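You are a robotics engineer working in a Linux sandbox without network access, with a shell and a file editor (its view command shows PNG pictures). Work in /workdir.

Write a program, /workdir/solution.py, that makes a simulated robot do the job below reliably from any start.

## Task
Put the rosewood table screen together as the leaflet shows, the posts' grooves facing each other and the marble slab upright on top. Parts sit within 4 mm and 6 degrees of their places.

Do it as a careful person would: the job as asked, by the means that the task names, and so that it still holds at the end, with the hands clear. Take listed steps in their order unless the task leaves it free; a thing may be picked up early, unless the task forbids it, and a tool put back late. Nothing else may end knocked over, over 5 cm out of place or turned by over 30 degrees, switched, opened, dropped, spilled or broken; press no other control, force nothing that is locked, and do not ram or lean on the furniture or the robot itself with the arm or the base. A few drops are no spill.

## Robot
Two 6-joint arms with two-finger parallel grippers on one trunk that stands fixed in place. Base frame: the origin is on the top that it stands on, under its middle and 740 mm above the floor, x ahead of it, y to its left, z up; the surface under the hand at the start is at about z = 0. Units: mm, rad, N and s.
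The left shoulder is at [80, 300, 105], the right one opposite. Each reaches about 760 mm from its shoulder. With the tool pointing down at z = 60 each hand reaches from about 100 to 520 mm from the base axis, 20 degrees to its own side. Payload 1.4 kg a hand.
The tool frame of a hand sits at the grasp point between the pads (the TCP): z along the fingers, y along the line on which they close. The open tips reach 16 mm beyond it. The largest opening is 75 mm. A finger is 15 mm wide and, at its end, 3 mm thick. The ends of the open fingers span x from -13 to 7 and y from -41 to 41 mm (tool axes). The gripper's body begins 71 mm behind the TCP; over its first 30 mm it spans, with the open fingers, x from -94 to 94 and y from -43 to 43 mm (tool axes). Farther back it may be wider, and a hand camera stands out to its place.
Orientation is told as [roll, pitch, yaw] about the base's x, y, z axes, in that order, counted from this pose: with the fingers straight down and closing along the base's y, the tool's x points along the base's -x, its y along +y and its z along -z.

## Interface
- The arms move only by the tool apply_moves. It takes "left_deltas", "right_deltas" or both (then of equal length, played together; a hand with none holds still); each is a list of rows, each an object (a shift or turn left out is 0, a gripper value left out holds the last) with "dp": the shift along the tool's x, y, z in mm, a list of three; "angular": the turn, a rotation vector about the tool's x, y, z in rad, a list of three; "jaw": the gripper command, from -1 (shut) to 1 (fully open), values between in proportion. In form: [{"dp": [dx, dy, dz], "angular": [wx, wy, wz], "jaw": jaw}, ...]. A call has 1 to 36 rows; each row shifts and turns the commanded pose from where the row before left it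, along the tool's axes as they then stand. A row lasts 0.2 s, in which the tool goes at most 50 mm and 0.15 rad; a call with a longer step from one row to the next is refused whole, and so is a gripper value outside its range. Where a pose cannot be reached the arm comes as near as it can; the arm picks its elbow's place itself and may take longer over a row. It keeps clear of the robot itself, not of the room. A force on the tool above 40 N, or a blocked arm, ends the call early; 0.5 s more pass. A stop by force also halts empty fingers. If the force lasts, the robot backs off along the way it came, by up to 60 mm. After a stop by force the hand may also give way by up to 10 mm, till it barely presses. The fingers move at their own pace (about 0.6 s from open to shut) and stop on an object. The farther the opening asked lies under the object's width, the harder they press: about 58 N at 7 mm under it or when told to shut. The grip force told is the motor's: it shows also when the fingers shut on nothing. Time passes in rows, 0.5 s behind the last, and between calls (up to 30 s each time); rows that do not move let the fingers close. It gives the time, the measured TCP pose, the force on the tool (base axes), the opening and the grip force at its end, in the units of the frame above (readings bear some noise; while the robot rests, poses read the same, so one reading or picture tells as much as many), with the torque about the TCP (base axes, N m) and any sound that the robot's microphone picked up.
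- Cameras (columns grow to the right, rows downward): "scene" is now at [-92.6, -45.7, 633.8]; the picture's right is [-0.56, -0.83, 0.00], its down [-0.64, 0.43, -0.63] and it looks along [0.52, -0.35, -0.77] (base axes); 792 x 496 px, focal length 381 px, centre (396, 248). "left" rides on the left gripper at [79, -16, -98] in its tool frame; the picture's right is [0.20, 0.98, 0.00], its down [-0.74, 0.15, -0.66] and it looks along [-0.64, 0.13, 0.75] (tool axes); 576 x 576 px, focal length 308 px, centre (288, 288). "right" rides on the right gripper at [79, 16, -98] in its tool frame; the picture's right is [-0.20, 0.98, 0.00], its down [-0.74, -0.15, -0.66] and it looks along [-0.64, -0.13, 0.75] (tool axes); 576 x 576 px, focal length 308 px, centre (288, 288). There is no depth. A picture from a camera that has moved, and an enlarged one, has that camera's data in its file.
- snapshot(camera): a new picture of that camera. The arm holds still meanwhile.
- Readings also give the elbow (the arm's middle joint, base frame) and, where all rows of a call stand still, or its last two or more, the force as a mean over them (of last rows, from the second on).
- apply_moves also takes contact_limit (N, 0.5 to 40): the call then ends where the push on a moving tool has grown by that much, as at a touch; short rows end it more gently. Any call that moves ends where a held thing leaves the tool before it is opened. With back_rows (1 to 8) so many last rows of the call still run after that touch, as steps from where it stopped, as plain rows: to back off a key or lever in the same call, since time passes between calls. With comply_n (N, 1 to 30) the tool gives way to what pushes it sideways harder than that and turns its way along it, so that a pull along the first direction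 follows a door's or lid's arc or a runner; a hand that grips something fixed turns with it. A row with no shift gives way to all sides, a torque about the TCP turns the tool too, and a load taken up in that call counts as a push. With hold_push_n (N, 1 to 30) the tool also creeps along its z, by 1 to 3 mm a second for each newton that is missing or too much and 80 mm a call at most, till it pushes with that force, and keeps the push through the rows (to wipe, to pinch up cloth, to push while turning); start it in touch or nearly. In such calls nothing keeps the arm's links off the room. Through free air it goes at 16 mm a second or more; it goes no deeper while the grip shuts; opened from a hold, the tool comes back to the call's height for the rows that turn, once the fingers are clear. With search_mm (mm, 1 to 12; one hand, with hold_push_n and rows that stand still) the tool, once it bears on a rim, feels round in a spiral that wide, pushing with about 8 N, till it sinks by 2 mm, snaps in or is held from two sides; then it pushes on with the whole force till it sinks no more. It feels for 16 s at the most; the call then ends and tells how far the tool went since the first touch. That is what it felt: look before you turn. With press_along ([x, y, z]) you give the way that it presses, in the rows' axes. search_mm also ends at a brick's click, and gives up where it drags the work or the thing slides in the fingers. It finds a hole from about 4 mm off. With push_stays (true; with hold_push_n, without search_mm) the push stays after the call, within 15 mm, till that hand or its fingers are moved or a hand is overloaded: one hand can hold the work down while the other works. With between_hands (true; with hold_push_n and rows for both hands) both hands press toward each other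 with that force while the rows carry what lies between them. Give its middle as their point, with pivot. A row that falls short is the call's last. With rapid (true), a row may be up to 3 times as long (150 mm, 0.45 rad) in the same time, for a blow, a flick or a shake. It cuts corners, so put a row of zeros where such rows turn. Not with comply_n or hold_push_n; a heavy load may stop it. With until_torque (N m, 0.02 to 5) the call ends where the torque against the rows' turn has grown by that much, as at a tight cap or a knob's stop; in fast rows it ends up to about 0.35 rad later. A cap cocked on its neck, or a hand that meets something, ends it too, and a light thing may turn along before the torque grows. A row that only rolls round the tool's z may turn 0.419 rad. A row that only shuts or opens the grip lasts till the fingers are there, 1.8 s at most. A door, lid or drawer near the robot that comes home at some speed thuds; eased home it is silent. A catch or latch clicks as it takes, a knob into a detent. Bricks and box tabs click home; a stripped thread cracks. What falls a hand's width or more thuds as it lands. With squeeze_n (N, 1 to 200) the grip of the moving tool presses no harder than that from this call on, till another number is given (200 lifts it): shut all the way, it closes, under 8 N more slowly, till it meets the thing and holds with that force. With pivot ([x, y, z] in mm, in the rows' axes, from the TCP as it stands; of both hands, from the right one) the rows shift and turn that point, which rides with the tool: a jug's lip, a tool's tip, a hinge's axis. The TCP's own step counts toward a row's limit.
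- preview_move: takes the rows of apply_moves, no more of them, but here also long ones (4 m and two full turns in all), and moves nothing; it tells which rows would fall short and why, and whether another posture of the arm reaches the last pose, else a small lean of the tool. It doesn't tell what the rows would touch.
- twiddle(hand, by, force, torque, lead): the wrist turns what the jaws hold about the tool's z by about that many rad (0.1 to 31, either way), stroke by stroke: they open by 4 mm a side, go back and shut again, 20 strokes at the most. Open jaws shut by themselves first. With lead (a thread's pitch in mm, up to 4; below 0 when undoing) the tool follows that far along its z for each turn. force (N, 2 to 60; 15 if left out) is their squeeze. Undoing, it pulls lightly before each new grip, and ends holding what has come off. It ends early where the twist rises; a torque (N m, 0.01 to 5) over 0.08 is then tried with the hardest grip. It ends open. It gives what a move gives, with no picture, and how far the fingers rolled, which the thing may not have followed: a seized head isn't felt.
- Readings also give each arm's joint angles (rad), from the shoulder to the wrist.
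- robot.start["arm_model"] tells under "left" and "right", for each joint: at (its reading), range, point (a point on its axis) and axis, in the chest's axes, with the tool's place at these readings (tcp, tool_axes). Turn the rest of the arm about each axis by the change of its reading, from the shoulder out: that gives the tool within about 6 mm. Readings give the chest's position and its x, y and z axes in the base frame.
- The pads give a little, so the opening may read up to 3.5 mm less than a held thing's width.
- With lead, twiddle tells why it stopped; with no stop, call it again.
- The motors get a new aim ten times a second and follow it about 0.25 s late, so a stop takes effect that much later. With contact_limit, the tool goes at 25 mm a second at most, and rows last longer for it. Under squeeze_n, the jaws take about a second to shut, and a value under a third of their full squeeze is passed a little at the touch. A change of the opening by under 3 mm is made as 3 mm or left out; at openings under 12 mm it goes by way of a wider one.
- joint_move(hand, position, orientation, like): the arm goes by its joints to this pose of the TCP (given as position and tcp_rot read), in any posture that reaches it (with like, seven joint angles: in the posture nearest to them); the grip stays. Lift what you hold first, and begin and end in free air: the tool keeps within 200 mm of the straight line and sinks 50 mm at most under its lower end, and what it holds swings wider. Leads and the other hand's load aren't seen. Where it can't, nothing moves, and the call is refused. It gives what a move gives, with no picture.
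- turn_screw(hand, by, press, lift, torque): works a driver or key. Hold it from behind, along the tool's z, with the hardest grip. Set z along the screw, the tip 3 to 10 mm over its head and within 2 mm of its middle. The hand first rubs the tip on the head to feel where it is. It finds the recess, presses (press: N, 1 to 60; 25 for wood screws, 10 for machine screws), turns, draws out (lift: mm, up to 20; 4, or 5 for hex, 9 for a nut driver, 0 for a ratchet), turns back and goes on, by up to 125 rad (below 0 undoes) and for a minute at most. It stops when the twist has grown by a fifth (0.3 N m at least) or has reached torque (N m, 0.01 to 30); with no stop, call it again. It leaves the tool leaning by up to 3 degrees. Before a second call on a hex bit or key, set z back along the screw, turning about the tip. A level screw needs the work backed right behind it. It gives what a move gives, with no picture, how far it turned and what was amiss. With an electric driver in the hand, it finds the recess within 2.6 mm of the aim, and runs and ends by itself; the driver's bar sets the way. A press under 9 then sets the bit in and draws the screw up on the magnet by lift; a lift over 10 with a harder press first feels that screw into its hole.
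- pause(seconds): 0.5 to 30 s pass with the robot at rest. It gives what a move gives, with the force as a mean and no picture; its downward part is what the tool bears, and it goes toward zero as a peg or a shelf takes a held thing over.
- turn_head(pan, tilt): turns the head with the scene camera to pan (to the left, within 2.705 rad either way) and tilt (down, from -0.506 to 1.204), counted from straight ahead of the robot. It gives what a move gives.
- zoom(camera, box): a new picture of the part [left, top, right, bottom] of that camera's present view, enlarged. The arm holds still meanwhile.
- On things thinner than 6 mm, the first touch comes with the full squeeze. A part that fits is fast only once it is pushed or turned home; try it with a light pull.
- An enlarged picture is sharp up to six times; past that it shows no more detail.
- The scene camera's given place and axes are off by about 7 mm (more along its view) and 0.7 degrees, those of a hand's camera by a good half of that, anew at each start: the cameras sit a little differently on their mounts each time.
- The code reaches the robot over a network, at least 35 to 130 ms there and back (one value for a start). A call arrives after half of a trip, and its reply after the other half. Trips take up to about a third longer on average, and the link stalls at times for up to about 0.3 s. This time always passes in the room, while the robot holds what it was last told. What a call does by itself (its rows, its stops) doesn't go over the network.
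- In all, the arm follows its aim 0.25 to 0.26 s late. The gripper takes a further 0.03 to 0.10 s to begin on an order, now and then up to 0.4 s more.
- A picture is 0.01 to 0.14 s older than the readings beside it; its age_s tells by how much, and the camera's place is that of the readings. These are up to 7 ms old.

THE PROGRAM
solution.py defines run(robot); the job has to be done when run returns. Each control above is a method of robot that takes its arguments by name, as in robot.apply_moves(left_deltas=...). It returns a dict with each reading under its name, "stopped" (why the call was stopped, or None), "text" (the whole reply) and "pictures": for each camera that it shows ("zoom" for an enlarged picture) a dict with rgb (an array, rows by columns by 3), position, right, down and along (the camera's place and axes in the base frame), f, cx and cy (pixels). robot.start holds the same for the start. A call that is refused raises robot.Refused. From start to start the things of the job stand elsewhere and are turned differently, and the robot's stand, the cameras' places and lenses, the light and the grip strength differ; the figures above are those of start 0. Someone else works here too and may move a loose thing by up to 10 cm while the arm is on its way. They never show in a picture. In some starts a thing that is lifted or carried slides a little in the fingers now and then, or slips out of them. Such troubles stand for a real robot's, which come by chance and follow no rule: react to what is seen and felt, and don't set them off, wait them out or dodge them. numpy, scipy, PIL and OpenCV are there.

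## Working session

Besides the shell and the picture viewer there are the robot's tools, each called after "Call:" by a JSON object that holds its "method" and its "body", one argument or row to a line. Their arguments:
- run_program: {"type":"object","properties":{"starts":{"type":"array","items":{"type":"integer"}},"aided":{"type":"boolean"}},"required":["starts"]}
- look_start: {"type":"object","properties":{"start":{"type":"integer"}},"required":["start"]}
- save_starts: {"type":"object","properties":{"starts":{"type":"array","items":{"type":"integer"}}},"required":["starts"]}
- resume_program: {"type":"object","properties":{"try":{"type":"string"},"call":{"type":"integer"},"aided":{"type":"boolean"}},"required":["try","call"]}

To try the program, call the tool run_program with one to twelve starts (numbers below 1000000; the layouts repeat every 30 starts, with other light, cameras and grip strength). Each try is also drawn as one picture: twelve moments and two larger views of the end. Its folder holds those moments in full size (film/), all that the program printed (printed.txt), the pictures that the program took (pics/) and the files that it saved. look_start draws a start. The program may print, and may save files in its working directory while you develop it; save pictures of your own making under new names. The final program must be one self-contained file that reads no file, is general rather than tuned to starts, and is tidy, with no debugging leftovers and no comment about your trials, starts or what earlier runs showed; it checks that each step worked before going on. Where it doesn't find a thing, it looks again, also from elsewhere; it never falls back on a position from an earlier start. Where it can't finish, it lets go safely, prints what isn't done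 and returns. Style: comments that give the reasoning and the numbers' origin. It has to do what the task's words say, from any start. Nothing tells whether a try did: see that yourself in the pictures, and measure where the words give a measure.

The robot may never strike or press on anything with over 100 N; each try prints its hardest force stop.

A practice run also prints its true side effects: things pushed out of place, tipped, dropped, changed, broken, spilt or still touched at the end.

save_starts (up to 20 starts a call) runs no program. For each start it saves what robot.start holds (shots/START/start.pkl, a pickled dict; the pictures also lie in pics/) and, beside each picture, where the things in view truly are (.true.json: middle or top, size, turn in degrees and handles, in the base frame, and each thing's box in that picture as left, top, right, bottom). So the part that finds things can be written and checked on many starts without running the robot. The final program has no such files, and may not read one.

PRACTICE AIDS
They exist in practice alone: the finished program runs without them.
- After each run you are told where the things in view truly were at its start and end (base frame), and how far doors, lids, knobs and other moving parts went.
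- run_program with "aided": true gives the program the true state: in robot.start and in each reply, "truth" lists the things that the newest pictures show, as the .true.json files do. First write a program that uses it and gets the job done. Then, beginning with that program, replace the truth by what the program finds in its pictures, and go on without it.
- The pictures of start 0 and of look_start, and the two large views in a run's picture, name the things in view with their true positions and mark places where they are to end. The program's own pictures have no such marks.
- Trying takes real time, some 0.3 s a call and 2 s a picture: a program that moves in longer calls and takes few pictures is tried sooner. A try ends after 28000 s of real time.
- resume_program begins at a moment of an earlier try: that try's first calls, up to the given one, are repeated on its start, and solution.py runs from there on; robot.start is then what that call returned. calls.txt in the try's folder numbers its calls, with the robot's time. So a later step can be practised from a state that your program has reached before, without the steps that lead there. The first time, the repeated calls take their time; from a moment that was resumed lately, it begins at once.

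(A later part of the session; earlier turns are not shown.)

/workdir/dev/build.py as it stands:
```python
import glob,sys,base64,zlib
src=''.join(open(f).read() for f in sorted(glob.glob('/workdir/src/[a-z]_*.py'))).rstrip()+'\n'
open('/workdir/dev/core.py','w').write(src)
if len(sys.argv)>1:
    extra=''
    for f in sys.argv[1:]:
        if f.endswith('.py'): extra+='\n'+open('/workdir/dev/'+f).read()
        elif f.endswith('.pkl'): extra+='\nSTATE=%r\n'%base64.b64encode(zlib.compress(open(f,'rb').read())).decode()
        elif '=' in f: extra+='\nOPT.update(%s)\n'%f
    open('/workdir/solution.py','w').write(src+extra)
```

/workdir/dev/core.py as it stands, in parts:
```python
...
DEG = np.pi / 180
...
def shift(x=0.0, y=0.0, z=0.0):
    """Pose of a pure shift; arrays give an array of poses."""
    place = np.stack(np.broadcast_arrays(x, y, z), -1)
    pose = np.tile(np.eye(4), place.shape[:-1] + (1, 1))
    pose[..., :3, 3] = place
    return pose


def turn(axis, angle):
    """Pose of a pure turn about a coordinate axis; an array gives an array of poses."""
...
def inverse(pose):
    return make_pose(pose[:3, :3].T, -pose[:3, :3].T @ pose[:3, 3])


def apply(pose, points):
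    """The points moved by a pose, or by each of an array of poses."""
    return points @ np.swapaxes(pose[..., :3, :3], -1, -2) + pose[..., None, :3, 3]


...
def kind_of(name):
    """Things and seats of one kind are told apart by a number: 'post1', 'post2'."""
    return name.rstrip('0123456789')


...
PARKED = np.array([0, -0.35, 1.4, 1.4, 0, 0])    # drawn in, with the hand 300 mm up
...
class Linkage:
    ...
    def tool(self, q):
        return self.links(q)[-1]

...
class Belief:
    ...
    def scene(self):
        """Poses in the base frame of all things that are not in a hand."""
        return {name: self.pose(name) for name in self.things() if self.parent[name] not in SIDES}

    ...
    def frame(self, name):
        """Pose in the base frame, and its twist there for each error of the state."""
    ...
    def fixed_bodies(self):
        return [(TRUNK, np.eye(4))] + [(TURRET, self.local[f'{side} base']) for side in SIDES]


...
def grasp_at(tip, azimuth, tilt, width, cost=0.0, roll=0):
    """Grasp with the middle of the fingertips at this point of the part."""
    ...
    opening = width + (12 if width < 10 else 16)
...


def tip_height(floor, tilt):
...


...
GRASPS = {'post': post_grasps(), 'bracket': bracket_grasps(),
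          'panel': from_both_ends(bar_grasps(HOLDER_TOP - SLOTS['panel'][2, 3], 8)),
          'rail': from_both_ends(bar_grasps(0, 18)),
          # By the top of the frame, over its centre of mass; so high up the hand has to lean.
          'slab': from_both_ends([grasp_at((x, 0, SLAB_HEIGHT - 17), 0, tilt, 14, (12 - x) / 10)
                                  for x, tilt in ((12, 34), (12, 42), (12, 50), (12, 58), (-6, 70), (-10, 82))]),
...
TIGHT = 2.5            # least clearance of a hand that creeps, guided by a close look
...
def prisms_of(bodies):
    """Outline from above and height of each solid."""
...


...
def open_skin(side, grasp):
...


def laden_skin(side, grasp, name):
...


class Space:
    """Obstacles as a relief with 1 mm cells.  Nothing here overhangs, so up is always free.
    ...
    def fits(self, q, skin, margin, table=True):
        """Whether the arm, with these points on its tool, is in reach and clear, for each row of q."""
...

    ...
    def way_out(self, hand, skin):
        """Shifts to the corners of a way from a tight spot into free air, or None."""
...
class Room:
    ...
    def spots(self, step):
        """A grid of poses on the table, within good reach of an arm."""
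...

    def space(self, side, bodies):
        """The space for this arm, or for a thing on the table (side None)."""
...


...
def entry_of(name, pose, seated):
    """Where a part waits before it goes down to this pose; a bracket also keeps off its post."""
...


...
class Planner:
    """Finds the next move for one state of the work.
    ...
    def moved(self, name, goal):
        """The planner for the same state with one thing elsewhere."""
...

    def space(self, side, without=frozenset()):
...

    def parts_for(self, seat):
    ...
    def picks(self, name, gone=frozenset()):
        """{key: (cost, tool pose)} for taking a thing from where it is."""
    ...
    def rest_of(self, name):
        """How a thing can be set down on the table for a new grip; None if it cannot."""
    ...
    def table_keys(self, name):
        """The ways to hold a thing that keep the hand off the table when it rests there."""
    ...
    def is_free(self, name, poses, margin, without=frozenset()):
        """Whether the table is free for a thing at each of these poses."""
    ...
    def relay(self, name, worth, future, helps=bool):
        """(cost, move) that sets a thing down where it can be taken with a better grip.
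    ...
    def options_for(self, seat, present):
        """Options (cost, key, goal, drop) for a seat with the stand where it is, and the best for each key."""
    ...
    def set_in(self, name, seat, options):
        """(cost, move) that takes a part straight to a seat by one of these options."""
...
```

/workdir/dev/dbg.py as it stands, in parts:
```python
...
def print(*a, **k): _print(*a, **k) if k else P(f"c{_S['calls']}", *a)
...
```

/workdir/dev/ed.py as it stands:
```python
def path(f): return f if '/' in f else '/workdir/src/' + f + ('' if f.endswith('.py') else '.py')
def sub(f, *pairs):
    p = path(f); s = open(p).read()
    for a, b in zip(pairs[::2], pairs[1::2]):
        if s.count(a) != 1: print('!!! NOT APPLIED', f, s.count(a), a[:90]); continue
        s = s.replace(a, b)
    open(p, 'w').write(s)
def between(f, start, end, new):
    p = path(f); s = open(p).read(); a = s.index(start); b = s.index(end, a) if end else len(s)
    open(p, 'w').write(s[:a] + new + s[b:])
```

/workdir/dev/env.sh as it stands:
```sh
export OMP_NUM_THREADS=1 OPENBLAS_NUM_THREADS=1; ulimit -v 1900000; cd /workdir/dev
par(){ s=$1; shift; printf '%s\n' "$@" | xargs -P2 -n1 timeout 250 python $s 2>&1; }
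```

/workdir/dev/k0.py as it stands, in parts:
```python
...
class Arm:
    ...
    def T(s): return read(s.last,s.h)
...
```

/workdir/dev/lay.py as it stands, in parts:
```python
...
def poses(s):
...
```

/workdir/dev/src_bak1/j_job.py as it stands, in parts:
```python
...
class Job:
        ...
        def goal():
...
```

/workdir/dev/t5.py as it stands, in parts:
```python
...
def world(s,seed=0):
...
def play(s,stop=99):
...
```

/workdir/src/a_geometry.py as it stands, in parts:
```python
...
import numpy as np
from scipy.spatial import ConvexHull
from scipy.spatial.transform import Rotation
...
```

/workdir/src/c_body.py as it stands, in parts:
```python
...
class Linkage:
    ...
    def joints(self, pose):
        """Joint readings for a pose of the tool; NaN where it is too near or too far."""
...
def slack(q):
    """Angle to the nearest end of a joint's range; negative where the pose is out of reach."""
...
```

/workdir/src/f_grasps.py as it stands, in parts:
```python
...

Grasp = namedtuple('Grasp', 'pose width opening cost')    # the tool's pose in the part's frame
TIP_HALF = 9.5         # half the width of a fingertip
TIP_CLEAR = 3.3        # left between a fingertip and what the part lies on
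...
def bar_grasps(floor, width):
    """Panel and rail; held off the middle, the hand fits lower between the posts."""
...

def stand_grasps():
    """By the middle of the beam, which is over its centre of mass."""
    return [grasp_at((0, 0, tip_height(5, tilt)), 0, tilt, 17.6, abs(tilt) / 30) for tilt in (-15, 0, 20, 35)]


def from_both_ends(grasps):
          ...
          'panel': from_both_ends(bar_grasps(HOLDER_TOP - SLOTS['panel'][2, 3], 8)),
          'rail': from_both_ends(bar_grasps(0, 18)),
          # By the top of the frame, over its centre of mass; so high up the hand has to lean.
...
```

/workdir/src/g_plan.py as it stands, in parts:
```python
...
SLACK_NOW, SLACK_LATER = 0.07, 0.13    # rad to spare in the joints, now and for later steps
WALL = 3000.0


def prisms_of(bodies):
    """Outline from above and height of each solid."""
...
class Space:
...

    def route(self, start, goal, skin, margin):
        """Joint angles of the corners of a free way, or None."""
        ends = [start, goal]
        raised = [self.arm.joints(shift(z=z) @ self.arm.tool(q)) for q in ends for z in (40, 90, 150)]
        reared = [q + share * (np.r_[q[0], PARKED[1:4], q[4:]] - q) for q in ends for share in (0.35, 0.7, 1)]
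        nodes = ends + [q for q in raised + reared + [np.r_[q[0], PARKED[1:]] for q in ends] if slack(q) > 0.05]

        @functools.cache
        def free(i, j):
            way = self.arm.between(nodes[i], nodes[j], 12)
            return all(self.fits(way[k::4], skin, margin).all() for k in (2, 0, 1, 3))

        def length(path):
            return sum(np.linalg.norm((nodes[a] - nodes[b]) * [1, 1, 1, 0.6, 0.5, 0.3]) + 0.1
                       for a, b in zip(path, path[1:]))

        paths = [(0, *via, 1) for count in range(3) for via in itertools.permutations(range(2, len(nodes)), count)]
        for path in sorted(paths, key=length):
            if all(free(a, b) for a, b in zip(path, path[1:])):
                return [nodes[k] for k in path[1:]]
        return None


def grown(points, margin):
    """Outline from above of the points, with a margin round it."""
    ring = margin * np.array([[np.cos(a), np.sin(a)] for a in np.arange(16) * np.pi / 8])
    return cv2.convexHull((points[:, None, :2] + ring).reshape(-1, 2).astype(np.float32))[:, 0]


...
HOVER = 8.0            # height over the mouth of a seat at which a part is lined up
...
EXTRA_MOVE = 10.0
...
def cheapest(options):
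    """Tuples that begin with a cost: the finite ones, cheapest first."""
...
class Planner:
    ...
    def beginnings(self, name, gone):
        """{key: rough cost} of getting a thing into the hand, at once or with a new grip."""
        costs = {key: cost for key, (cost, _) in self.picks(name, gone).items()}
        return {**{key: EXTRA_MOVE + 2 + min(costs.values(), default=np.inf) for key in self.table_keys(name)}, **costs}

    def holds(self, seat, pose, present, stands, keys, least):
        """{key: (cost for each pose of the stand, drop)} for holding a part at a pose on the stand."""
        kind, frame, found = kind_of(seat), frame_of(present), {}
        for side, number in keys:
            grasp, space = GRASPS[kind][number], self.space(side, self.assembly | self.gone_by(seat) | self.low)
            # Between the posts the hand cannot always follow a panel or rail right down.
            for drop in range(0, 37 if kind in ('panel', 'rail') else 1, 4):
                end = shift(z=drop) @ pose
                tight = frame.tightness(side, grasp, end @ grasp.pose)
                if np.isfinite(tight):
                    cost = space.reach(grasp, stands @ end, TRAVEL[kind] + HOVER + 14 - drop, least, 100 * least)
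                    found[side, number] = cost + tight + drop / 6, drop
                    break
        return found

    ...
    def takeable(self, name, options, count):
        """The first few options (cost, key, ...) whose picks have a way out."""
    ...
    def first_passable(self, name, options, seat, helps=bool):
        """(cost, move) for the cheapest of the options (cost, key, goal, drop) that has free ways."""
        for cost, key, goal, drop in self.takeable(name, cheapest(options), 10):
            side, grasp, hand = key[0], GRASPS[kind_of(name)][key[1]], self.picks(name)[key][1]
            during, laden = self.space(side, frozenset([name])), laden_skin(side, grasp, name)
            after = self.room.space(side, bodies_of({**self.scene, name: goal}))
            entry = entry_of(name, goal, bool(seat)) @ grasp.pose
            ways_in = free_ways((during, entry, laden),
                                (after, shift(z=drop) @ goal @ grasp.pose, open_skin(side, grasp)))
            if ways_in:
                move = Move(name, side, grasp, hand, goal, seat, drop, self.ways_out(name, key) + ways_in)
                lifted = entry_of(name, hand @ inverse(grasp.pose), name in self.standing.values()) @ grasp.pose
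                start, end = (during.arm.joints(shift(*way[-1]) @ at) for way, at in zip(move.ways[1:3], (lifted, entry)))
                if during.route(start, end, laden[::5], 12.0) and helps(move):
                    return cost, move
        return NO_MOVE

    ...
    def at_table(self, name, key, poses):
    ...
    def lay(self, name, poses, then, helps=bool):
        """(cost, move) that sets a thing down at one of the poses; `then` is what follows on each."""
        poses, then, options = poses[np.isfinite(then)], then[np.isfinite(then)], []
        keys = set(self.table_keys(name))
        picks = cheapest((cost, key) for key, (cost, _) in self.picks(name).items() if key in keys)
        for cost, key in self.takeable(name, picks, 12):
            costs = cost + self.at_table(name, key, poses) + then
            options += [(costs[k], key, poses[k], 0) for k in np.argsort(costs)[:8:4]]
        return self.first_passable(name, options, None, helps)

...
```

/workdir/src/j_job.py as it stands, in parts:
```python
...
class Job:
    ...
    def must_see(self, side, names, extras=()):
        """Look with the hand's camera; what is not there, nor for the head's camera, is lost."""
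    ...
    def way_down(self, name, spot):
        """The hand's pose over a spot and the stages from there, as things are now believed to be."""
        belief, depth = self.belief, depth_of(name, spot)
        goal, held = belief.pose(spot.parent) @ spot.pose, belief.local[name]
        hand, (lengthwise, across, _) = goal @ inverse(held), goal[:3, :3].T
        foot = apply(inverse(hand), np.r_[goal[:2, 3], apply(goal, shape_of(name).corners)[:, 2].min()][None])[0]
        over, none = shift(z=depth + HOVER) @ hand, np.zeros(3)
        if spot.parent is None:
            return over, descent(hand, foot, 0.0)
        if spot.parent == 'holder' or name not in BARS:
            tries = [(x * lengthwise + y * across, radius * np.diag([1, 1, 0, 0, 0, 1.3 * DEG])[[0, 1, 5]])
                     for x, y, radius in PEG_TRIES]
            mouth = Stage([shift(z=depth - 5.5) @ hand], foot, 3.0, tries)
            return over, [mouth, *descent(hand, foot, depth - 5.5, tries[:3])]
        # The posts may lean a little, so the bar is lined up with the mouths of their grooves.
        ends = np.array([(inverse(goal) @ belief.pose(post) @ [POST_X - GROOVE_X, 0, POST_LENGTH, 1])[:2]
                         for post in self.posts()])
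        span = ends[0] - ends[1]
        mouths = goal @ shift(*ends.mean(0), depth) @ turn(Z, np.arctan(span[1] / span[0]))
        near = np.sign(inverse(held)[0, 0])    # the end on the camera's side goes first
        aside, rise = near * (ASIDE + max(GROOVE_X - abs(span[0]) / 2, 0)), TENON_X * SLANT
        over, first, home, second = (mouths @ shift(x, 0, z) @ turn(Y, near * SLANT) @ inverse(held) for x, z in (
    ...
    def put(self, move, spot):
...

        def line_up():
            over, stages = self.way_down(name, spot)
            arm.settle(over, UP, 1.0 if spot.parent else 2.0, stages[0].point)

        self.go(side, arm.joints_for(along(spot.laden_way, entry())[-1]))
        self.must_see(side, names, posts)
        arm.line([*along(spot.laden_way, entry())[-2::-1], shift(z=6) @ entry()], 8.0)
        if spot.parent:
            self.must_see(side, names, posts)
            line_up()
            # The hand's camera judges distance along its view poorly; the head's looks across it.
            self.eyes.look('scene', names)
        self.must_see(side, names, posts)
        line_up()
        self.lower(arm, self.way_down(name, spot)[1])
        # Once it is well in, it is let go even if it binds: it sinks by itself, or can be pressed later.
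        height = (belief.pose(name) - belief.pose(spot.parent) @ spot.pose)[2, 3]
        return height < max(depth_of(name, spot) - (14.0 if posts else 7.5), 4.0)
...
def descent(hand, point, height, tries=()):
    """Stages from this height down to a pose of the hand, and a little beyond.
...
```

```bash
cd /workdir/dev; . ./env.sh; cat > t10.py <<'EOF'
from t5 import *
s,it=map(int,sys.argv[1:3])
pl=play(s,it)
print({n:(T[:2,3].round().tolist(),round(np.degrees(np.arctan2(T[1,0],T[0,0])))) for n,T in pl.scene.items() if n not in pl.assembly or n=='stand'})
for seat in pl.next_seats[:1]:
  for name in pl.parts_for(seat):
    pk=pl.picks(name)
    for key,(c,h) in pk.items():
        side,grasp=key[0],GRASPS[kind_of(name)][key[1]]
        lifted = entry_of(name, h @ inverse(grasp.pose), False) @ grasp.pose
        print(name,key,round(c,1),h[:3,3].round(),h[:3,2].round(2),'open',pl.space(side).way_out(h,open_skin(side,grasp)),'laden',pl.space(side,frozenset([name])).way_out(lifted,laden_skin(side,grasp,name)), key in pl.table_keys(name))
    o,w=pl.options_for(seat,list(pl.standing));print(name,len(pk),len(o))
EOF
python t10.py 17 12 & python t10.py 18 10 > /tmp/o18; wait; cat /tmp/o18; python t10.py 6 13; python t9.py 17 18
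```

```text
{'stand': ([340.0, -400.0], -60), 'holder': ([169.0, -53.0], 24), 'bracket4': ([101.0, -18.0], 24), 'panel': ([169.0, -53.0], 114), 'slab': ([211.0, -34.0], 114), 'rail': ([430.0, -520.0], 15), 'leaflet1': ([408.0, -131.0], -95)}
bracket4 ('left', 2) 4.5 [ 99. -19.  55.] [ 0.37  0.17 -0.91] open None laden None True
bracket4 ('left', 9) 4.5 [ 99. -19.  65.] [ 0.37  0.17 -0.91] open None laden None True
bracket4 ('left', 21) 3.4 [100. -18.  76.] [ 0.28  0.13 -0.95] open [[ 0.  0. 48.]] laden [[ 0.  0. 24.]] True
bracket4 ('left', 22) 4.6 [ 99. -19.  75.] [ 0.37  0.17 -0.91] open None laden None True
bracket4 ('left', 32) 6.6 [105. -16.  86.] [ 0.24  0.11 -0.97] open [[ 0.          0.         40.        ]
 [-4.05395076 -1.80493517 46.65640235]] laden [[-12.16185227  -5.4148055   19.96920706]] True
bracket4 5 3
{'stand': ([320.0, -360.0], 15), 'holder': ([186.0, -68.0], -11), 'bracket2': ([135.0, -78.0], -11), 'panel': ([186.0, -68.0], 79), 'slab': ([232.0, -77.0], 79), 'rail': ([210.0, -508.0], 96), 'leaflet1': ([450.0, -373.0], -73)}
bracket2 ('right', 1) 3.0 [136. -79.  57.] [ 0.2  -0.04 -0.98] open [[  0.           0.          40.        ]
 [ -5.92714008 -30.49249231  86.59481648]] laden [[ -7.62060868 -39.20463297  59.90762119]] True
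bracket2 ('right', 8) 3.0 [136. -79.  67.] [ 0.2  -0.04 -0.98] open [[  0.           0.          40.        ]
 [ -5.08040578 -26.13642198  79.93841413]] laden [[ -6.77387438 -34.84856264  53.25121884]] True
bracket2 ('right', 20) 3.0 [136. -79.  77.] [ 0.2  -0.04 -0.98] open [[ 0.          0.         40.        ]
 [25.75256903 17.37032714 86.59481648]] laden [[ -5.08040578 -26.13642198  39.93841413]] True
bracket2 ('right', 32) 3.7 [139. -79.  86.] [ 0.25 -0.05 -0.97] open [[ 0.          0.         40.        ]
 [21.78035165 -4.23367149 73.28201177]] laden [[ -5.92714008 -30.49249231  46.59481648]] True
bracket2 ('right', 36) 3.0 [137. -79.  58.] [ 0.34 -0.07 -0.94] open None laden None True
bracket2 ('right', 40) 3.0 [137. -79.  68.] [ 0.34 -0.07 -0.94] open None laden None True
bracket2 ('right', 41) 0.0 [140. -79.  68.] [ 0.17 -0.03 -0.98] open None laden None True
bracket2 ('right', 46) 1.2 [138. -79.  80.] [ 0.34 -0.07 -0.94] open None laden None True
bracket2 ('right', 47) 0.2 [141. -80.  80.] [ 0.17 -0.03 -0.98] open None laden None True
bracket2 ('right', 50) 0.8 [142. -80.  88.] [ 0.25 -0.05 -0.97] open None laden None True
bracket2 ('right', 51) 0.8 [143. -80.  88.] [ 0.17 -0.03 -0.98] open None laden None True
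bracket2 ('right', 52) 0.9 [145. -80.  88.] [ 0.09 -0.02 -1.  ] open [[ 0.  0. 40.]] laden [[ 0.  0. 16.]] True
bracket2 ('right', 53) 1.1 [146. -81.  88.] [-0.  0. -1.] open [[ 0.  0. 40.]] laden [[ 0.  0. 16.]] True
bracket2 ('left', 1) 3.5 [136. -79.  57.] [ 0.2  -0.04 -0.98] open [[ 0.  0. 88.]] laden [[ 0.  0. 64.]] True
bracket2 ('left', 2) 0.5 [133. -78.  55.] [ 0.4  -0.08 -0.91] open [[  0.           0.          40.        ]
 [-14.71575373  -9.92590123  66.62560942]] laden [[-7.35787687 -4.96295061 13.31280471]] True
bracket2 ('left', 3) 0.5 [131. -78.  53.] [ 0.55 -0.11 -0.83] open None laden None True
bracket2 ('left', 4) 0.5 [129. -77.  51.] [ 0.66 -0.13 -0.74] open None laden None True
bracket2 ('left', 8) 3.5 [136. -79.  67.] [ 0.2  -0.04 -0.98] open [[ 0.  0. 72.]] laden [[ 0.  0. 56.]] True
bracket2 ('left', 9) 0.5 [133. -78.  65.] [ 0.4  -0.08 -0.91] open [[ 0.          0.         40.        ]
 [13.06821099 -2.54020289 59.96920706]] laden [[-7.35787687 -4.96295061 13.31280471]] True
bracket2 ('left', 10) 0.5 [131. -78.  63.] [ 0.55 -0.11 -0.83] open None laden None True
bracket2 ('left', 11) 0.5 [129. -77.  61.] [ 0.66 -0.13 -0.74] open None laden None True
bracket2 ('left', 14) 0.5 [124. -76.  46.] [ 0.66 -0.13 -0.74] open None laden None True
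bracket2 ('left', 20) 4.2 [136. -79.  77.] [ 0.2  -0.04 -0.98] open [[ 0.  0. 64.]] laden [[ 0.  0. 40.]] True
bracket2 ('left', 21) 0.5 [134. -78.  76.] [ 0.3  -0.06 -0.95] open [[ 0.          0.         40.        ]
 [13.06821099 -2.54020289 59.96920706]] laden [[-11.0368153   -7.44442592  19.96920706]] True
bracket2 ('left', 22) 0.5 [133. -78.  75.] [ 0.4  -0.08 -0.91] open [[ 0.          0.         40.        ]
 [13.06821099 -2.54020289 59.96920706]] laden [[-7.35787687 -4.96295061 13.31280471]] True
bracket2 ('left', 23) 0.5 [131. -78.  73.] [ 0.55 -0.11 -0.83] open None laden None True
bracket2 ('left', 24) 0.5 [129. -77.  71.] [ 0.66 -0.13 -0.74] open None laden None True
bracket2 ('left', 32) 4.5 [139. -79.  86.] [ 0.25 -0.05 -0.97] open [[ 0.  0. 56.]] laden [[ 0.  0. 32.]] True
bracket2 ('left', 33) 0.5 [137. -79.  85.] [ 0.37 -0.07 -0.93] open [[ 0.          0.         40.        ]
 [ 4.35607033 -0.8467343  46.65640235]] laden [[-7.35787687 -4.96295061 13.31280471]] True
bracket2 ('left', 34) 0.5 [136. -79.  84.] [ 0.49 -0.1  -0.87] open [[ 0.          0.         40.        ]
 [13.06821099 -2.54020289 59.96920706]] laden [[26.13642198 -5.08040578 39.93841413]] True
bracket2 ('left', 36) 3.5 [137. -79.  58.] [ 0.34 -0.07 -0.94] open None laden None True
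bracket2 ('left', 40) 3.5 [137. -79.  68.] [ 0.34 -0.07 -0.94] open None laden None True
bracket2 ('left', 41) 0.7 [140. -79.  68.] [ 0.17 -0.03 -0.98] open None laden None True
bracket2 ('left', 46) 1.5 [138. -79.  80.] [ 0.34 -0.07 -0.94] open None laden None True
bracket2 ('left', 47) 0.8 [141. -80.  80.] [ 0.17 -0.03 -0.98] open None laden None True
bracket2 ('left', 50) 0.5 [142. -80.  88.] [ 0.25 -0.05 -0.97] open None laden None True
bracket2 ('left', 51) 1.1 [143. -80.  88.] [ 0.17 -0.03 -0.98] open None laden None True
bracket2 ('left', 52) 2.0 [145. -80.  88.] [ 0.09 -0.02 -1.  ] open [[ 0.  0. 40.]] laden [[ 0.  0. 16.]] True
bracket2 ('left', 53) 3.1 [146. -81.  88.] [-0.  0. -1.] open [[ 0.  0. 40.]] laden [[ 0.  0. 16.]] True
bracket2 39 4
{'stand': ([320.0, -360.0], -45), 'holder': ([365.0, -90.0], -8), 'slab': ([411.0, -96.0], 82), 'rail': ([539.0, -577.0], 39), 'leaflet1': ([474.0, -257.0], -90)}
rail 0 26
layout 17 holder [169. -53.] 24
1 r0  |           ........2222222222345 | r180|....43222222                     | l0  |   ................              | l180|                .............    |
2 r0  |           ........222222.....45.| r180|....42222....                    | l0  |  .................22            | l180|             .345.............   |
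3 r0  |           ........2224..........| r180|...............                  | l0  |  .................222           | l180|           .....5.............   |
4 r0  |            .....................| r180|................                 | l0  | ..................25            | l180|          ...................    |
layout 18 holder [186. -68.] -11
1 r0  |       ............22222..       | r180|   ...........545.....           | l0  |                ...222255........| l180|.............554...              |
2 r0  |       ............5......       | r180|   ............45.....           | l0  |              .....2222..........| l180|...............45..              |
3 r0  |       ....................      | r180|   ............45......          | l0  |             ....................| l180|...............45.               |
4 r0  |        ...........224.....      | r180|    ..........545.......         | l0  |            .....................| l180|..............445                |
```

```bash
cd /workdir/dev; . ./env.sh; cat > t11.py <<'EOF'
from t5 import *
for s in map(int,sys.argv[1:]):
    P,room=world(s); n='rail'
    pl=Planner(room,{k:v for k,v in P.items() if k in('rail','leaflet1')},{},set(),[]);sp=pl.space('right',frozenset([n]))
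    print(s,P[n][:2,3].round(),np.linalg.norm(P[n][:2,3]-[80,-300]).round())
    for x in (-58,-48,0,48,58):
      for lean in (-20,-10,0,10,20):
        out=[]
        for az in (0,180):
            ok=''
            for tilt in range(-70,71,5):
                g=grasp_at((x,0,tip_height(0,tilt)),az,tilt,18);h=P[n]@shift(x,0,8)@turn(X,lean*DEG)@shift(-x,0,-8)@g.pose
                sl=min(slack(sp.arm.joints(shift(z=z)@h)) for z in (0,35))
                ok+=(' ' if not sl>0.03 else '.' if apply(P[n]@g.pose,open_skin('right',g))[:,2].min()<TIGHT else str(min(9,int(sl*50))))
            out.append(ok)
        if ''.join(out).strip(): print(f'{x:4}{lean:4}','|'.join(out))
EOF
python t11.py 6; cat ../src/c_body.py | sed -n 1,83p
```

```text
6 [ 539. -577.] 536.0
 -58 -20            99999999999999....|.......9999999999863         
 -58 -10                 999999999....|.......999999999             
 -48 -20             9999999999999....|.......9999999999752         
 -48 -10                  99999999....|.......999999998             
   0 -20               99999999999....|.......99999998642           
   0 -10                    999999....|.......9999999               
   0   0                           ...|......                       
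  48 -20                 999999999....|.......999987542             
  48 -10                      9999....|.......99998                 
  48   0                           ...|......                       
  48  10                              |..                           
  58 -20                  99999999....|.......999876531             
  58 -10                      9999....|.......99987                 
  58   0                           ...|......                       
  58  10                              |..                           
# ---------------------------------------------------------------------------------------------
# The robot's body.  Link lengths and joint ranges are those of robot.start["arm_model"]; the
# angles here are counted as yaw, shoulder, elbow, wrist pitch, wrist side and roll.
# ---------------------------------------------------------------------------------------------

SIDES = ('right', 'left')
WIDEST = 75.0
JOINT_LOW = np.array([-2.58, -1.536, 0.035, -1.536, -1.536, -2.059])
JOINT_HIGH = np.array([2.58, 2.059, 3.054, 1.536, 1.536, 2.059])
JOINT_AXES = (Z, Y, Y, Y, X, Z)
SHOULDER, UPPER_ARM, FOREARM, WRIST_DROP = (20.0, 105.0), 264.0, (245.0, 60.0), 74.0
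WRIST_TO_TCP = np.array([44.0, 0, 166.25])
PARKED = np.array([0, -0.35, 1.4, 1.4, 0, 0])    # drawn in, with the hand 300 mm up
FINGERS_DOWN = turn(Y, np.pi)    # the tool's orientation at roll, pitch and yaw 0


class Linkage:
    """An arm's kinematics, given where its base stands and what its joint readings are off by.

    Joint readings `q` and poses may also be arrays of them.
    """

    def __init__(self, side, base, offsets=0.0):
        self.side, self.base, self.offsets = side, base, offsets

    def links(self, q):
        """Poses of turret, upper arm, forearm, the three wrist links and the tool."""
        q = q + self.offsets
        turret = self.base @ turn(Z, q[..., 0])
        upper = turret @ shift(SHOULDER[0], 0, SHOULDER[1]) @ turn(Y, q[..., 1])
        fore = upper @ shift(z=UPPER_ARM) @ turn(Y, q[..., 2] - np.pi / 2)
        pitch = fore @ shift(FOREARM[0], 0, FOREARM[1]) @ turn(Y, q[..., 3] - np.pi / 2)
        sway = pitch @ shift(z=-WRIST_DROP) @ turn(X, q[..., 4])
        roll = sway @ turn(Z, q[..., 5])
        return turret, upper, fore, pitch, sway, roll, roll @ FINGERS_DOWN @ shift(*WRIST_TO_TCP)

    def tool(self, q):
        return self.links(q)[-1]

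    def joints(self, pose):
        """Joint readings for a pose of the tool; NaN where it is too near or too far."""
        pose = inverse(self.base) @ pose
        rotation = pose[..., :3, :3]
        x, y, z = np.moveaxis(pose[..., :3, 3] - rotation @ WRIST_TO_TCP, -1, 0)
        yaw = np.arctan2(y, x)
        cos, sin = np.cos(yaw)[..., None], np.sin(yaw)[..., None]
        outward = cos * rotation[..., 0, :] + sin * rotation[..., 1, :]
        sideways = cos * rotation[..., 1, :] - sin * rotation[..., 0, :]
        sway = np.arcsin(np.clip(sideways[..., 2], -1, 1))
        pitch = np.arctan2(-outward[..., 2], -rotation[..., 2, 2])
        roll = np.arctan2(-sideways[..., 0], sideways[..., 1])
        out = np.hypot(x, y) - SHOULDER[0] + WRIST_DROP * np.sin(pitch)
        up = z - SHOULDER[1] + WRIST_DROP * np.cos(pitch)
        fore, span = np.hypot(*FOREARM), np.hypot(out, up)
        # Nearly stretched, or with the wrist close to the turret's axis, the arm is hard to steer.
        span = np.where((span < 0.985 * (UPPER_ARM + fore)) & (np.hypot(x, y) > 110), span, np.nan)
        at_shoulder = np.clip((UPPER_ARM ** 2 + span ** 2 - fore ** 2) / (2 * UPPER_ARM * span), -1, 1)
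        at_elbow = np.clip((UPPER_ARM ** 2 + fore ** 2 - span ** 2) / (2 * UPPER_ARM * fore), -1, 1)
        shoulder = np.arctan2(out, up) - np.arccos(at_shoulder)
        elbow = np.pi - np.arccos(at_elbow) + np.arctan2(FOREARM[1], FOREARM[0])
        return np.stack([yaw, shoulder, elbow, pitch + np.pi - shoulder - elbow, sway, roll], -1) - self.offsets

    def between(self, start, goal, step, angle=0.12):
        """Joints from start (left out) to goal, so close that the tool keeps to step and angle."""
        tools = self.tool(np.linspace(start, goal, 11))
        gaps = np.array([gap(a, b) for a, b in zip(tools, tools[1:])])
        return np.linspace(start, goal, int(10 * (gaps / [step, angle]).max()) + 2)[1:]

    def bodies(self, q, opening):
        """The moving bodies with their poses in the base frame."""
        links = self.links(q)
        return ([(body, links[-1] @ pose) for body, pose in hand_bodies(self.side, opening)]
                + [(body, links[link]) for link, body in LINKS.items()])


NOMINAL = {'right': Linkage('right', shift(60, -300)), 'left': Linkage('left', shift(60, 300))}


def slack(q):
    """Angle to the nearest end of a joint's range; negative where the pose is out of reach."""
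    return np.nan_to_num(np.minimum(q - JOINT_LOW, JOINT_HIGH - q).min(-1), nan=-1.0)
```

```bash
cd /workdir/dev; . ./env.sh; cat > e1.py <<'EOF'
from ed import *
sub('f_grasps.py', '''Grasp = namedtuple('Grasp', 'pose width opening cost')    # the tool's pose in the part's frame
''', '''# `pose` is the tool's in the part's frame.  A grasp that is not `square` serves only to lay a part elsewhere.
Grasp = namedtuple('Grasp', 'pose width opening cost square', defaults=[True])
''',
'''def stand_grasps():''', '''def leaning_rail_grasps():
    """A hand that leans outward reaches farther; the pads then hold the rail by two of its edges."""
    return [Grasp(shift(z=10) @ turn(X, lean * DEG) @ shift(z=-8) @ grasp_at((0, 0, tip_height(0, tilt)), 0, tilt, 18).pose,
                  20.0, 38.0, 4.0, False) for tilt in (0, 20, 35) for lean in (-12, 12)]


def stand_grasps():''',
"from_both_ends(bar_grasps(0, 18)),", "from_both_ends(bar_grasps(0, 18) + leaning_rail_grasps()),")
sub('g_plan.py', '''            for drop in range(0, 37 if kind in ('panel', 'rail') else 1, 4):
''', '''            for drop in range(0, 37 if kind in ('panel', 'rail') else 1, 4) if grasp.square else ():
''',
'''        for cost, key in self.takeable(name, picks, 12):
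            costs = cost + self.at_table(name, key, poses) + then
            options += [(costs[k], key, poses[k], 0) for k in np.argsort(costs)[:8:4]]
''', '''        # Beside the best spot another good one is offered, as a spot may turn out to be walled in.
        random = np.random.default_rng(len(self.failed))
        for cost, key in picks if len(poses) else ():
            costs = cost + self.at_table(name, key, poses) + then
            other = (costs + random.uniform(0, 4, len(poses))).argmin()
            options += [(costs[k], key, poses[k], 0) for k in {costs.argmin(), other}]
''',
"self.takeable(name, cheapest(options), 10)", "self.takeable(name, cheapest(options), 16)",
'''        picks = cheapest((cost, key) for key, (cost, _) in self.picks(name).items() if key in keys)
''', '''        picks = [(cost, key) for key, (cost, _) in self.picks(name).items() if key in keys]
''',
'''{key: EXTRA_MOVE + 2 + min(costs.values(), default=np.inf) for key in self.table_keys(name)}''',
'''{key: extra + min(costs.values(), default=np.inf) for key in self.table_keys(name)}''',
'''        costs = {key: cost for key, (cost, _) in self.picks(name, gone).items()}
''', '''        costs = {key: cost for key, (cost, _) in self.picks(name, gone).items()}
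        extra = EXTRA_MOVE * (2.0 if kind_of(name) == 'bracket' else 1.2)    # a standing bracket may topple
''')
sub('j_job.py', '''        if spot.parent is None:
            return over, descent(hand, foot, 0.0)
''', '''        if spot.parent is None:
            if kind_of(name) == 'bracket':
                # Its weight is near the straight edge.  Let go with a lean of 6 degrees that way it
                # falls, but so it does on the rebound from a lean of 1 degree the other way.
                hand = goal @ turn(Y, 2 * DEG) @ inverse(held)
            return shift(z=HOVER) @ hand, descent(hand, foot, 0.0)
''', '''        if spot.parent:
            self.must_see(side, names, posts)
''', '''        if spot.parent or kind_of(name) == 'bracket':
            self.must_see(side, names, posts)
''')
EOF
python e1.py; python build.py; (echo 6 17 18 15 10 2 | xargs -P2 -n1 timeout 280 python t5.py | sort -n) | cut -c1-330
```

```text
2 19s 428MB 14 S:r>(300,-180,180)t0 p2:rt55 p1:r>(205,-319,74)t18 p1:rt55 p1:rt48 b3:rt10 b4:rt10 b1:r>(160,-100,-60)t0 b1:rt10 b2:r>(160,-100,-15)t24 b2:rt0 panel:rt22d8 rail:rt30 slab:rt58
6 25s 522MB 14 S:r>(320,-360,-45)t0 p2:rt72 p2:rt48 p1:r>(166,-420,48)t18 p1:rt63 p1:rt48 b1:rt55 b2:rt55 b3:r>(250,-70,135)t24 b3:rt0 b4:r>(250,-10,135)t24 b4:rt0 panel:rt22d8 STUCK13
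10 27s 453MB 18 S:r>(240,-40,-90)t20 p2:rt63 p2:rt48 p1:r>(170,-230,112)t20 p1:rt63 p1:rt48 b1:l>(340,-10,15)t24 b1:rt55 b2:l>(340,-10,15)t24 b2:lt55 b3:l>(130,50,-60)t18 b3:rt0 b4:l>(400,200,-90)t18 b4:lt0 panel:lt22d4 rail:rt30 S:r>(240,-40,-105)t44 slab:rt50
15 33s 530MB 17 rail:r>(310,-190,0)t0 S:r>(240,-100,15)t0 p1:rt63 p1:rt48 p2:rt70 p2:rt48 b1:l>(370,-10,-30)t18 b1:rt10 b2:l>(280,110,135)t0 b2:rt55 b3:l>(280,80,-120)t0 b3:lt48 b4:r>(100,-100,-105)t0 b4:rt0 panel:rt22d8 rail:rt22 slab:rt58
17 29s 480MB 13 rail:r>(430,-520,15)t30 S:r>(340,-400,-60)t0 p1:rt63 p1:rt48 p2:r>(276,-413,61)t20 p2:rt63 p2:rt48 b1:rt55 b2:r>(190,-190,0)t24 b2:rt55 b3:r>(190,-190,120)t24 b3:rt0 STUCK12
18 31s 467MB 16 S:r>(300,-360,0)t0 p2:rt63 rail:r>(220,-520,30)t0 S:r>(300,-360,15)t35 p1:r>(344,-509,50)t0 p1:rt63 p1:rt48 b4:rt10 b1:rt10 b2:r>(280,-160,-120)t0 b2:rt0 b3:r>(280,-160,105)t5 b3:rt0 panel:rt22d8 rail:rt30 slab:rt58
```

```bash
cd /workdir/dev; . ./env.sh; python t10.py 6 13 | cut -c1-200 & cat > t12.py <<'EOF'
from t5 import *
s,it=map(int,sys.argv[1:3]);name=sys.argv[3]
pl=play(s,it)
seat=pl.next_seats[0]
o,w=pl.options_for(seat,list(pl.standing));print([(round(c,1),k) for c,k,*_ in o])
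poses = pl.room.spots(30) @ pl.rest_of(name);print(len(poses))
poses = poses[pl.is_free(name, poses, 25.0)];print(len(poses), poses[:,:2,3].min(0),poses[:,:2,3].max(0))
then=np.min([c+pl.at_table(name,k,poses) for k,c in w.items()],0);print('then',np.isfinite(then).sum(), sorted({tuple(p.round().tolist()) for p in poses[np.isfinite(then)][:,:2,3]},key=lambda p:-p[1])[:12])
for k in pl.picks(name):
    c=pl.at_table(name,k,poses);print(k,np.isfinite(c).sum(),np.isfinite(c+then).sum(),sorted({tuple(p.round().tolist()) for p in poses[np.isfinite(c)][:,:2,3]},key=lambda p:p[1])[:4])
EOF
python t12.py 17 12 bracket4 > /tmp/o; wait; cat /tmp/o
```

```text
{'stand': ([320.0, -360.0], -45), 'holder': ([365.0, -90.0], -8), 'slab': ([411.0, -96.0], 82), 'rail': ([539.0, -577.0], 39), 'leaflet1': ([474.0, -257.0], -90)}
rail 0 26
[(np.float64(3.2), ('right', 38)), (np.float64(4.0), ('right', 42)), (np.float64(7.5), ('right', 48))]
6792
2531 [ 100. -550.] [460. 110.]
then 1103 [(160.0, 110.0), (100.0, 110.0), (130.0, 110.0), (190.0, 110.0), (160.0, 80.0), (100.0, 80.0), (130.0, 80.0), (220.0, 80.0), (250.0, 80.0), (280.0, 80.0), (280.0, 50.0), (250.0, 50.0)]
('left', 2) 216 86 [(370.0, -130.0), (340.0, -100.0), (370.0, -100.0), (340.0, -70.0)]
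('left', 9) 237 92 [(370.0, -130.0), (340.0, -100.0), (370.0, -100.0), (340.0, -70.0)]
('left', 21) 260 90 [(340.0, -100.0), (340.0, -70.0), (370.0, -70.0), (310.0, -70.0)]
('left', 22) 256 91 [(340.0, -100.0), (370.0, -100.0), (340.0, -70.0), (370.0, -70.0)]
('left', 32) 241 80 [(340.0, -70.0), (310.0, -70.0), (340.0, -40.0), (370.0, -40.0)]
```

```bash
cd /workdir/dev; . ./env.sh; sed -i 's/Grasp(shift(z=10) @ turn(X, lean \* DEG) @ shift(z=-8)/Grasp(shift(z=12) @ turn(X, lean * DEG) @ shift(z=-8)/; s/20.0, 38.0, 4.0, False/20.0, 34.0, 4.0, False/' ../src/f_grasps.py; python build.py; python t10.py 6 13 | cut -c1-200 & cat >> t12.py <<'EOF'
import core
o_route=Space.route
def r(self,a,b,*x):
    y=o_route(self,a,b,*x);print('route',a.round(2),b.round(2),y is not None, self.fits(np.array([a,b]),x[0],x[1]));return y
Space.route=r
print(pl.relay(name,w,pl,lambda m: print('helps',m.goal[:2,3],pl.moved(name,m.goal).set_in(name,seat,o)[0]))[0])
EOF
python t12.py 17 12 bracket4 > /tmp/o; wait; tail -n +10 /tmp/o
```

```text
{'stand': ([320.0, -360.0], -45), 'holder': ([365.0, -90.0], -8), 'slab': ([411.0, -96.0], 82), 'rail': ([539.0, -577.0], 39), 'leaflet1': ([474.0, -257.0], -90)}
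rail ('right', 37) 1.6 [ 530. -581.   25.] [ 0.39  0.06 -0.92] open [[-16.97981245 -13.74998101  33.50558149]] laden [[0. 0. 8.]] True
rail ('right', 39) 1.6 [ 528. -583.   24.] [ 0.55  0.23 -0.8 ] open [[ 0.  0. 40.]] laden [[0. 0. 8.]] True
rail ('right', 77) 3.7 [ 540. -573.   24.] [ 0.13 -0.16 -0.98] open [[-16.97981245 -13.74998101  33.50558149]] laden [[0. 0. 8.]] True
rail 3 26
route [-1.47  0.22  1.55  1.45  0.3   1.91] [-1.31 -0.19  2.04  1.27 -0.31 -1.57] False [ True  True]
route [-1.47  0.22  1.55  1.45  0.3   1.91] [-0.88  0.53  1.22  1.05  0.03  0.09] False [ True  True]
route [-1.47  0.21  1.53  1.46  0.25  1.9 ] [-1.13 -0.14  1.82  1.33  0.24  1.12] False [ True  True]
inf
```

```bash
cd /workdir/dev; . ./env.sh; sed -n 1,32p ../src/a_geometry.py; cat > e1.py <<'EOF'
from ed import *
between('g_plan.py', '    def route(self, start', 'def grown(', '''    def route(self, start, goal, skin, margin):
        """Joint angles of the corners of the shortest free way through some likely postures, or None."""
        ends = np.array([start, goal])
        aside = self.arm.joints(shift(*DETOURS.T)[:, None] @ self.arm.tool(ends)).reshape(-1, 6)
        reared = [q + share * (np.r_[q[0], PARKED[1:4], q[4:]] - q) for q in ends for share in (0.35, 0.7, 1)]
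        nodes = np.vstack([aside, reared, *(np.r_[q[0], PARKED[1:]] for q in ends)])
        nodes = np.vstack([ends, nodes[self.fits(nodes, skin, margin) & (slack(nodes) > 0.05)]])
        lengths = np.linalg.norm((nodes[:, None] - nodes) * [1, 1, 1, 0.6, 0.5, 0.3], axis=2) + 0.1

        @functools.cache
        def free(i, j):
            way = self.arm.between(nodes[i], nodes[j], 12)
            return all(self.fits(way[k::4], skin, margin).all() for k in (2, 0, 1, 3))

        # Checking a leg is slow, so only those of the shortest way are checked, and struck out.
        while (onward := dijkstra(lengths, indices=1, return_predecessors=True)[1])[0] >= 0:
            path = [0]
            while path[-1] != 1:
                path.append(onward[path[-1]])
            blocked = next((leg for leg in zip(path, path[1:]) if not free(*leg)), None)
            if blocked is None:
                return list(nodes[path[1:]])
            lengths[blocked] = lengths[blocked[::-1]] = np.inf
        return None


''')
sub('g_plan.py', 'WALL = 3000.0\n', '''WALL = 3000.0
DETOURS = np.array([(0, 0, 40), (0, 0, 90), (0, 0, 150), (60, 0, 40), (-60, 0, 40), (0, 60, 40), (0, -60, 40),
                    (40, 90, 120), (40, -90, 120)])    # shifts of the hand that may lead round an obstacle
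''')
sub('a_geometry.py', 'from scipy.spatial import', 'from scipy.sparse.csgraph import dijkstra\nfrom scipy.spatial import')
EOF
python e1.py; python build.py; (echo 6 17 | xargs -P2 -n1 timeout 280 python t5.py | sort -n) | cut -c1-330
```

```text
"""Put the rosewood table screen together.

The leaflet's order is: stand, two posts, four brackets, panel, cross rail, marble slab.  Every
joint has about 0.5 mm of play and a chamfer of about 1.5 mm, while the arms' readings are off by
up to 20 mm.  So the program
  - fits edge models of the parts to pictures, and feeds the fits to one Kalman filter that holds
    the poses of the parts together with the errors of the arms and cameras;
  - plans each step (arm, grasp, way) against a relief of the table, and shifts or turns the stand
    where the wrists could not reach a seat otherwise;
  - lets each part down by position alone: the arms are so soft that an aim a few millimetres
    below a touch presses with a few newtons;
  - looks at each result, and plans the next step from what it sees.

Units are mm, rad and N.  A pose is a 4 x 4 matrix; a twist is three shifts and a rotation vector.
"""
import contextlib
import functools
import itertools
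from collections import namedtuple

import cv2
import numpy as np
from scipy.spatial import ConvexHull
from scipy.spatial.transform import Rotation

DEG = np.pi / 180
X, Y, Z = 0, 1, 2
UP = np.array([0.0, 0, 1])


class Trouble(Exception):
    """A step has gone wrong; what to do next has to be planned afresh."""
6 25s 512MB 16 S:r>(320,-360,-45)t0 p2:rt72 p2:rt48 p1:r>(166,-420,48)t18 p1:rt63 p1:rt48 b1:rt55 b2:rt55 b3:r>(250,-70,135)t24 b3:rt0 b4:r>(250,-10,135)t24 b4:rt0 panel:rt22d8 rail:r>(430,-520,0)t37 rail:rt30 slab:rt58
17 29s 481MB 13 rail:r>(430,-520,15)t30 S:r>(340,-400,-60)t0 p1:rt63 p1:rt48 p2:r>(276,-413,61)t20 p2:rt63 p2:rt48 b1:rt55 b2:r>(190,-190,0)t24 b2:rt55 b3:r>(190,-190,120)t24 b3:rt0 STUCK12
```

```bash
cd /workdir/dev; . ./env.sh; cat >> t12.py <<'EOF'
sp=pl.space('left',frozenset([name]));g=GRASPS['bracket'][21];h=pl.picks(name)['left',21][1];sk=laden_skin('left',g,name)
for dz in (23,47,70,100,130):
    print(dz,[ (round(float(slack(q)),2), int(sp.fits(q[None],sk,12)[0]),int(sp.fits(q[None],sk,6)[0])) for d in ((0,0),(30,0),(0,30),(-30,30),(-30,0),(0,60),(30,60)) for q in [sp.arm.joints(shift(*d,dz)@h)]])
print([(o[0].min(0).round(),o[0].max(0).round(),round(o[1])) for o in prisms_of(pl.room.belief.fixed_bodies())])
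print(apply(shift(z=47)@h,sk).min(0),apply(shift(z=47)@h,sk).max(0))
EOF
python t12.py 17 12 bracket4 | tail -n +10;  sed -n 97,128p ../src/c_body.py
```

```text
route [-1.47  0.22  1.55  1.45  0.3   1.91] [-1.31 -0.19  2.04  1.27 -0.31 -1.57] False [ True  True]
route [-1.47  0.22  1.55  1.45  0.3   1.91] [-0.88  0.53  1.22  1.05  0.03  0.09] False [ True  True]
route [-1.47  0.21  1.53  1.46  0.25  1.9 ] [-1.13 -0.14  1.82  1.33  0.24  1.12] False [ True  True]
inf
23 [(0.15, 0, 1), (0.21, 0, 0), (0.16, 0, 0), (0.06, 0, 0), (0.06, 0, 0), (0.17, 0, 0), (0.25, 0, 0)]
47 [(0.09, 1, 1), (0.11, 0, 1), (0.11, 0, 0), (0.06, 0, 0), (0.06, 0, 0), (0.12, 0, 0), (0.15, 0, 0)]
70 [(-0.01, 0, 0), (0.02, 0, 0), (0.02, 0, 0), (-0.01, 0, 0), (-0.03, 0, 0), (0.03, 0, 0), (0.06, 0, 0)]
100 [(-0.13, 0, 0), (-0.11, 0, 0), (-0.11, 0, 0), (-0.14, 0, 0), (-0.16, 0, 0), (-0.09, 0, 0), (-0.06, 0, 0)]
130 [(-0.27, 0, 0), (-0.25, 0, 0), (-0.24, 0, 0), (-0.27, 0, 0), (-0.3, 0, 0), (-0.22, 0, 0), (-0.18, 0, 0)]
[(array([-59., -54.], dtype=float32), array([49., 54.], dtype=float32), 40), (array([-57., -42.], dtype=float32), array([27., 42.], dtype=float32), 300), (array([  14., -346.], dtype=float32), array([ 106., -254.], dtype=float32), 140), (array([  28., -402.], dtype=float32), array([ 102., -198.], dtype=float32), 8), (array([ 14., 254.], dtype=float32), array([106., 346.], dtype=float32), 140), (array([ 28., 198.], dtype=float32), array([102., 402.], dtype=float32), 8)]
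[-14.24702336 -96.8542451   53.8       ] [184.71623409  51.17104433 326.31971039]
                 for sections in pieces], 5)


def camera_body(y):
    stalk = np.vstack([box([-20], (-4, 4), (-121, -111)), box([84], (y - 5, y + 5), (-109, -99))])
    return Body([stalk, rod((85, -105), 14.5, Y, (y - 12, y + 12))], 6)


# Outlines of the hand and the links, measured in pictures and rounded outward.
FINGERS = {sign: finger_body(sign) for sign in (1, -1)}
PALM = Body([box((-95, 6), (-43, 43), (-75, -55)), box((-95, -70), (-14, 14), (-100, -75)),
             rod((-44, 0), 32, Z, (-190, -75))], 8)
CAMERAS = {'right': camera_body(17.5), 'left': camera_body(-17.5)}
TURRET = Body([rod((0, 0), 50, Z, (0, 140)), box((-32, 42), (-102, 102), (0, 8))], 30)
TRUNK = Body([rod((-5, 0), 58, Z, (0, 40)), rod((-15, 0), 45, Z, (0, 300))], 30)
LINKS = {1: Body([rod((0, 0), 38, Z, (-30, 230)), rod((0, UPPER_ARM), 44, Y, (-48, 48))], 25),
         2: Body([np.vstack([box((-25, 40), (-45, 45), (0, 80)), box([110], (-40, 40), (30, 90))]),
                  rod((0, FOREARM[1]), 34, X, (110, 280))], 25),
         3: Body([box((-38, 38), (-40, 40), (-74, 36)), rod((0, -WRIST_DROP), 37, X, (-40, 88))], 20)}


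def hand_bodies(side, opening):
    """The bodies of a hand with their poses in the tool frame."""
    return ([(finger, shift(y=sign * opening / 2)) for sign, finger in FINGERS.items()]
            + [(PALM, np.eye(4)), (CAMERAS[side], np.eye(4))])


@functools.lru_cache(None)
def hand_skin(side, opening):
    return np.vstack([apply(pose, body.skin) for body, pose in hand_bodies(side, opening)])
```

```bash
cd /workdir/dev; . ./env.sh; cat > e1.py <<'EOF'
from ed import *
sub('g_plan.py', '''        nodes = np.vstack([aside, reared, *(np.r_[q[0], PARKED[1:]] for q in ends)])
''', '''        lifted = [q - [0, shoulder, elbow, 0, 0, 0] for q in ends
                  for shoulder, elbow in ((0.15, 0), (0.3, 0), (0.5, 0), (0.3, -0.1), (0.6, -0.15), (0, 0.2))]
        nodes = np.vstack([aside, reared, lifted, *(np.r_[q[0], PARKED[1:]] for q in ends)])
''')
EOF
python e1.py; python build.py; (echo 17 | xargs -P2 -n1 timeout 280 python t5.py | sort -n) | cut -c1-330
```

```text
17 23s 474MB 16 rail:r>(430,-520,15)t30 S:r>(340,-400,-60)t0 p1:rt63 p1:rt48 p2:r>(276,-413,61)t20 p2:rt63 p2:rt48 b1:rt55 b2:rt50 b3:r>(190,-190,120)t24 b3:rt0 b4:l>(100,80,-165)t18 b4:rt0 panel:rt22d8 rail:rt15 slab:rt58
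```

```bash
cd /workdir/dev; . ./env.sh; python build.py dbg.py maxtroubles=3
```

```text
(no output)
```

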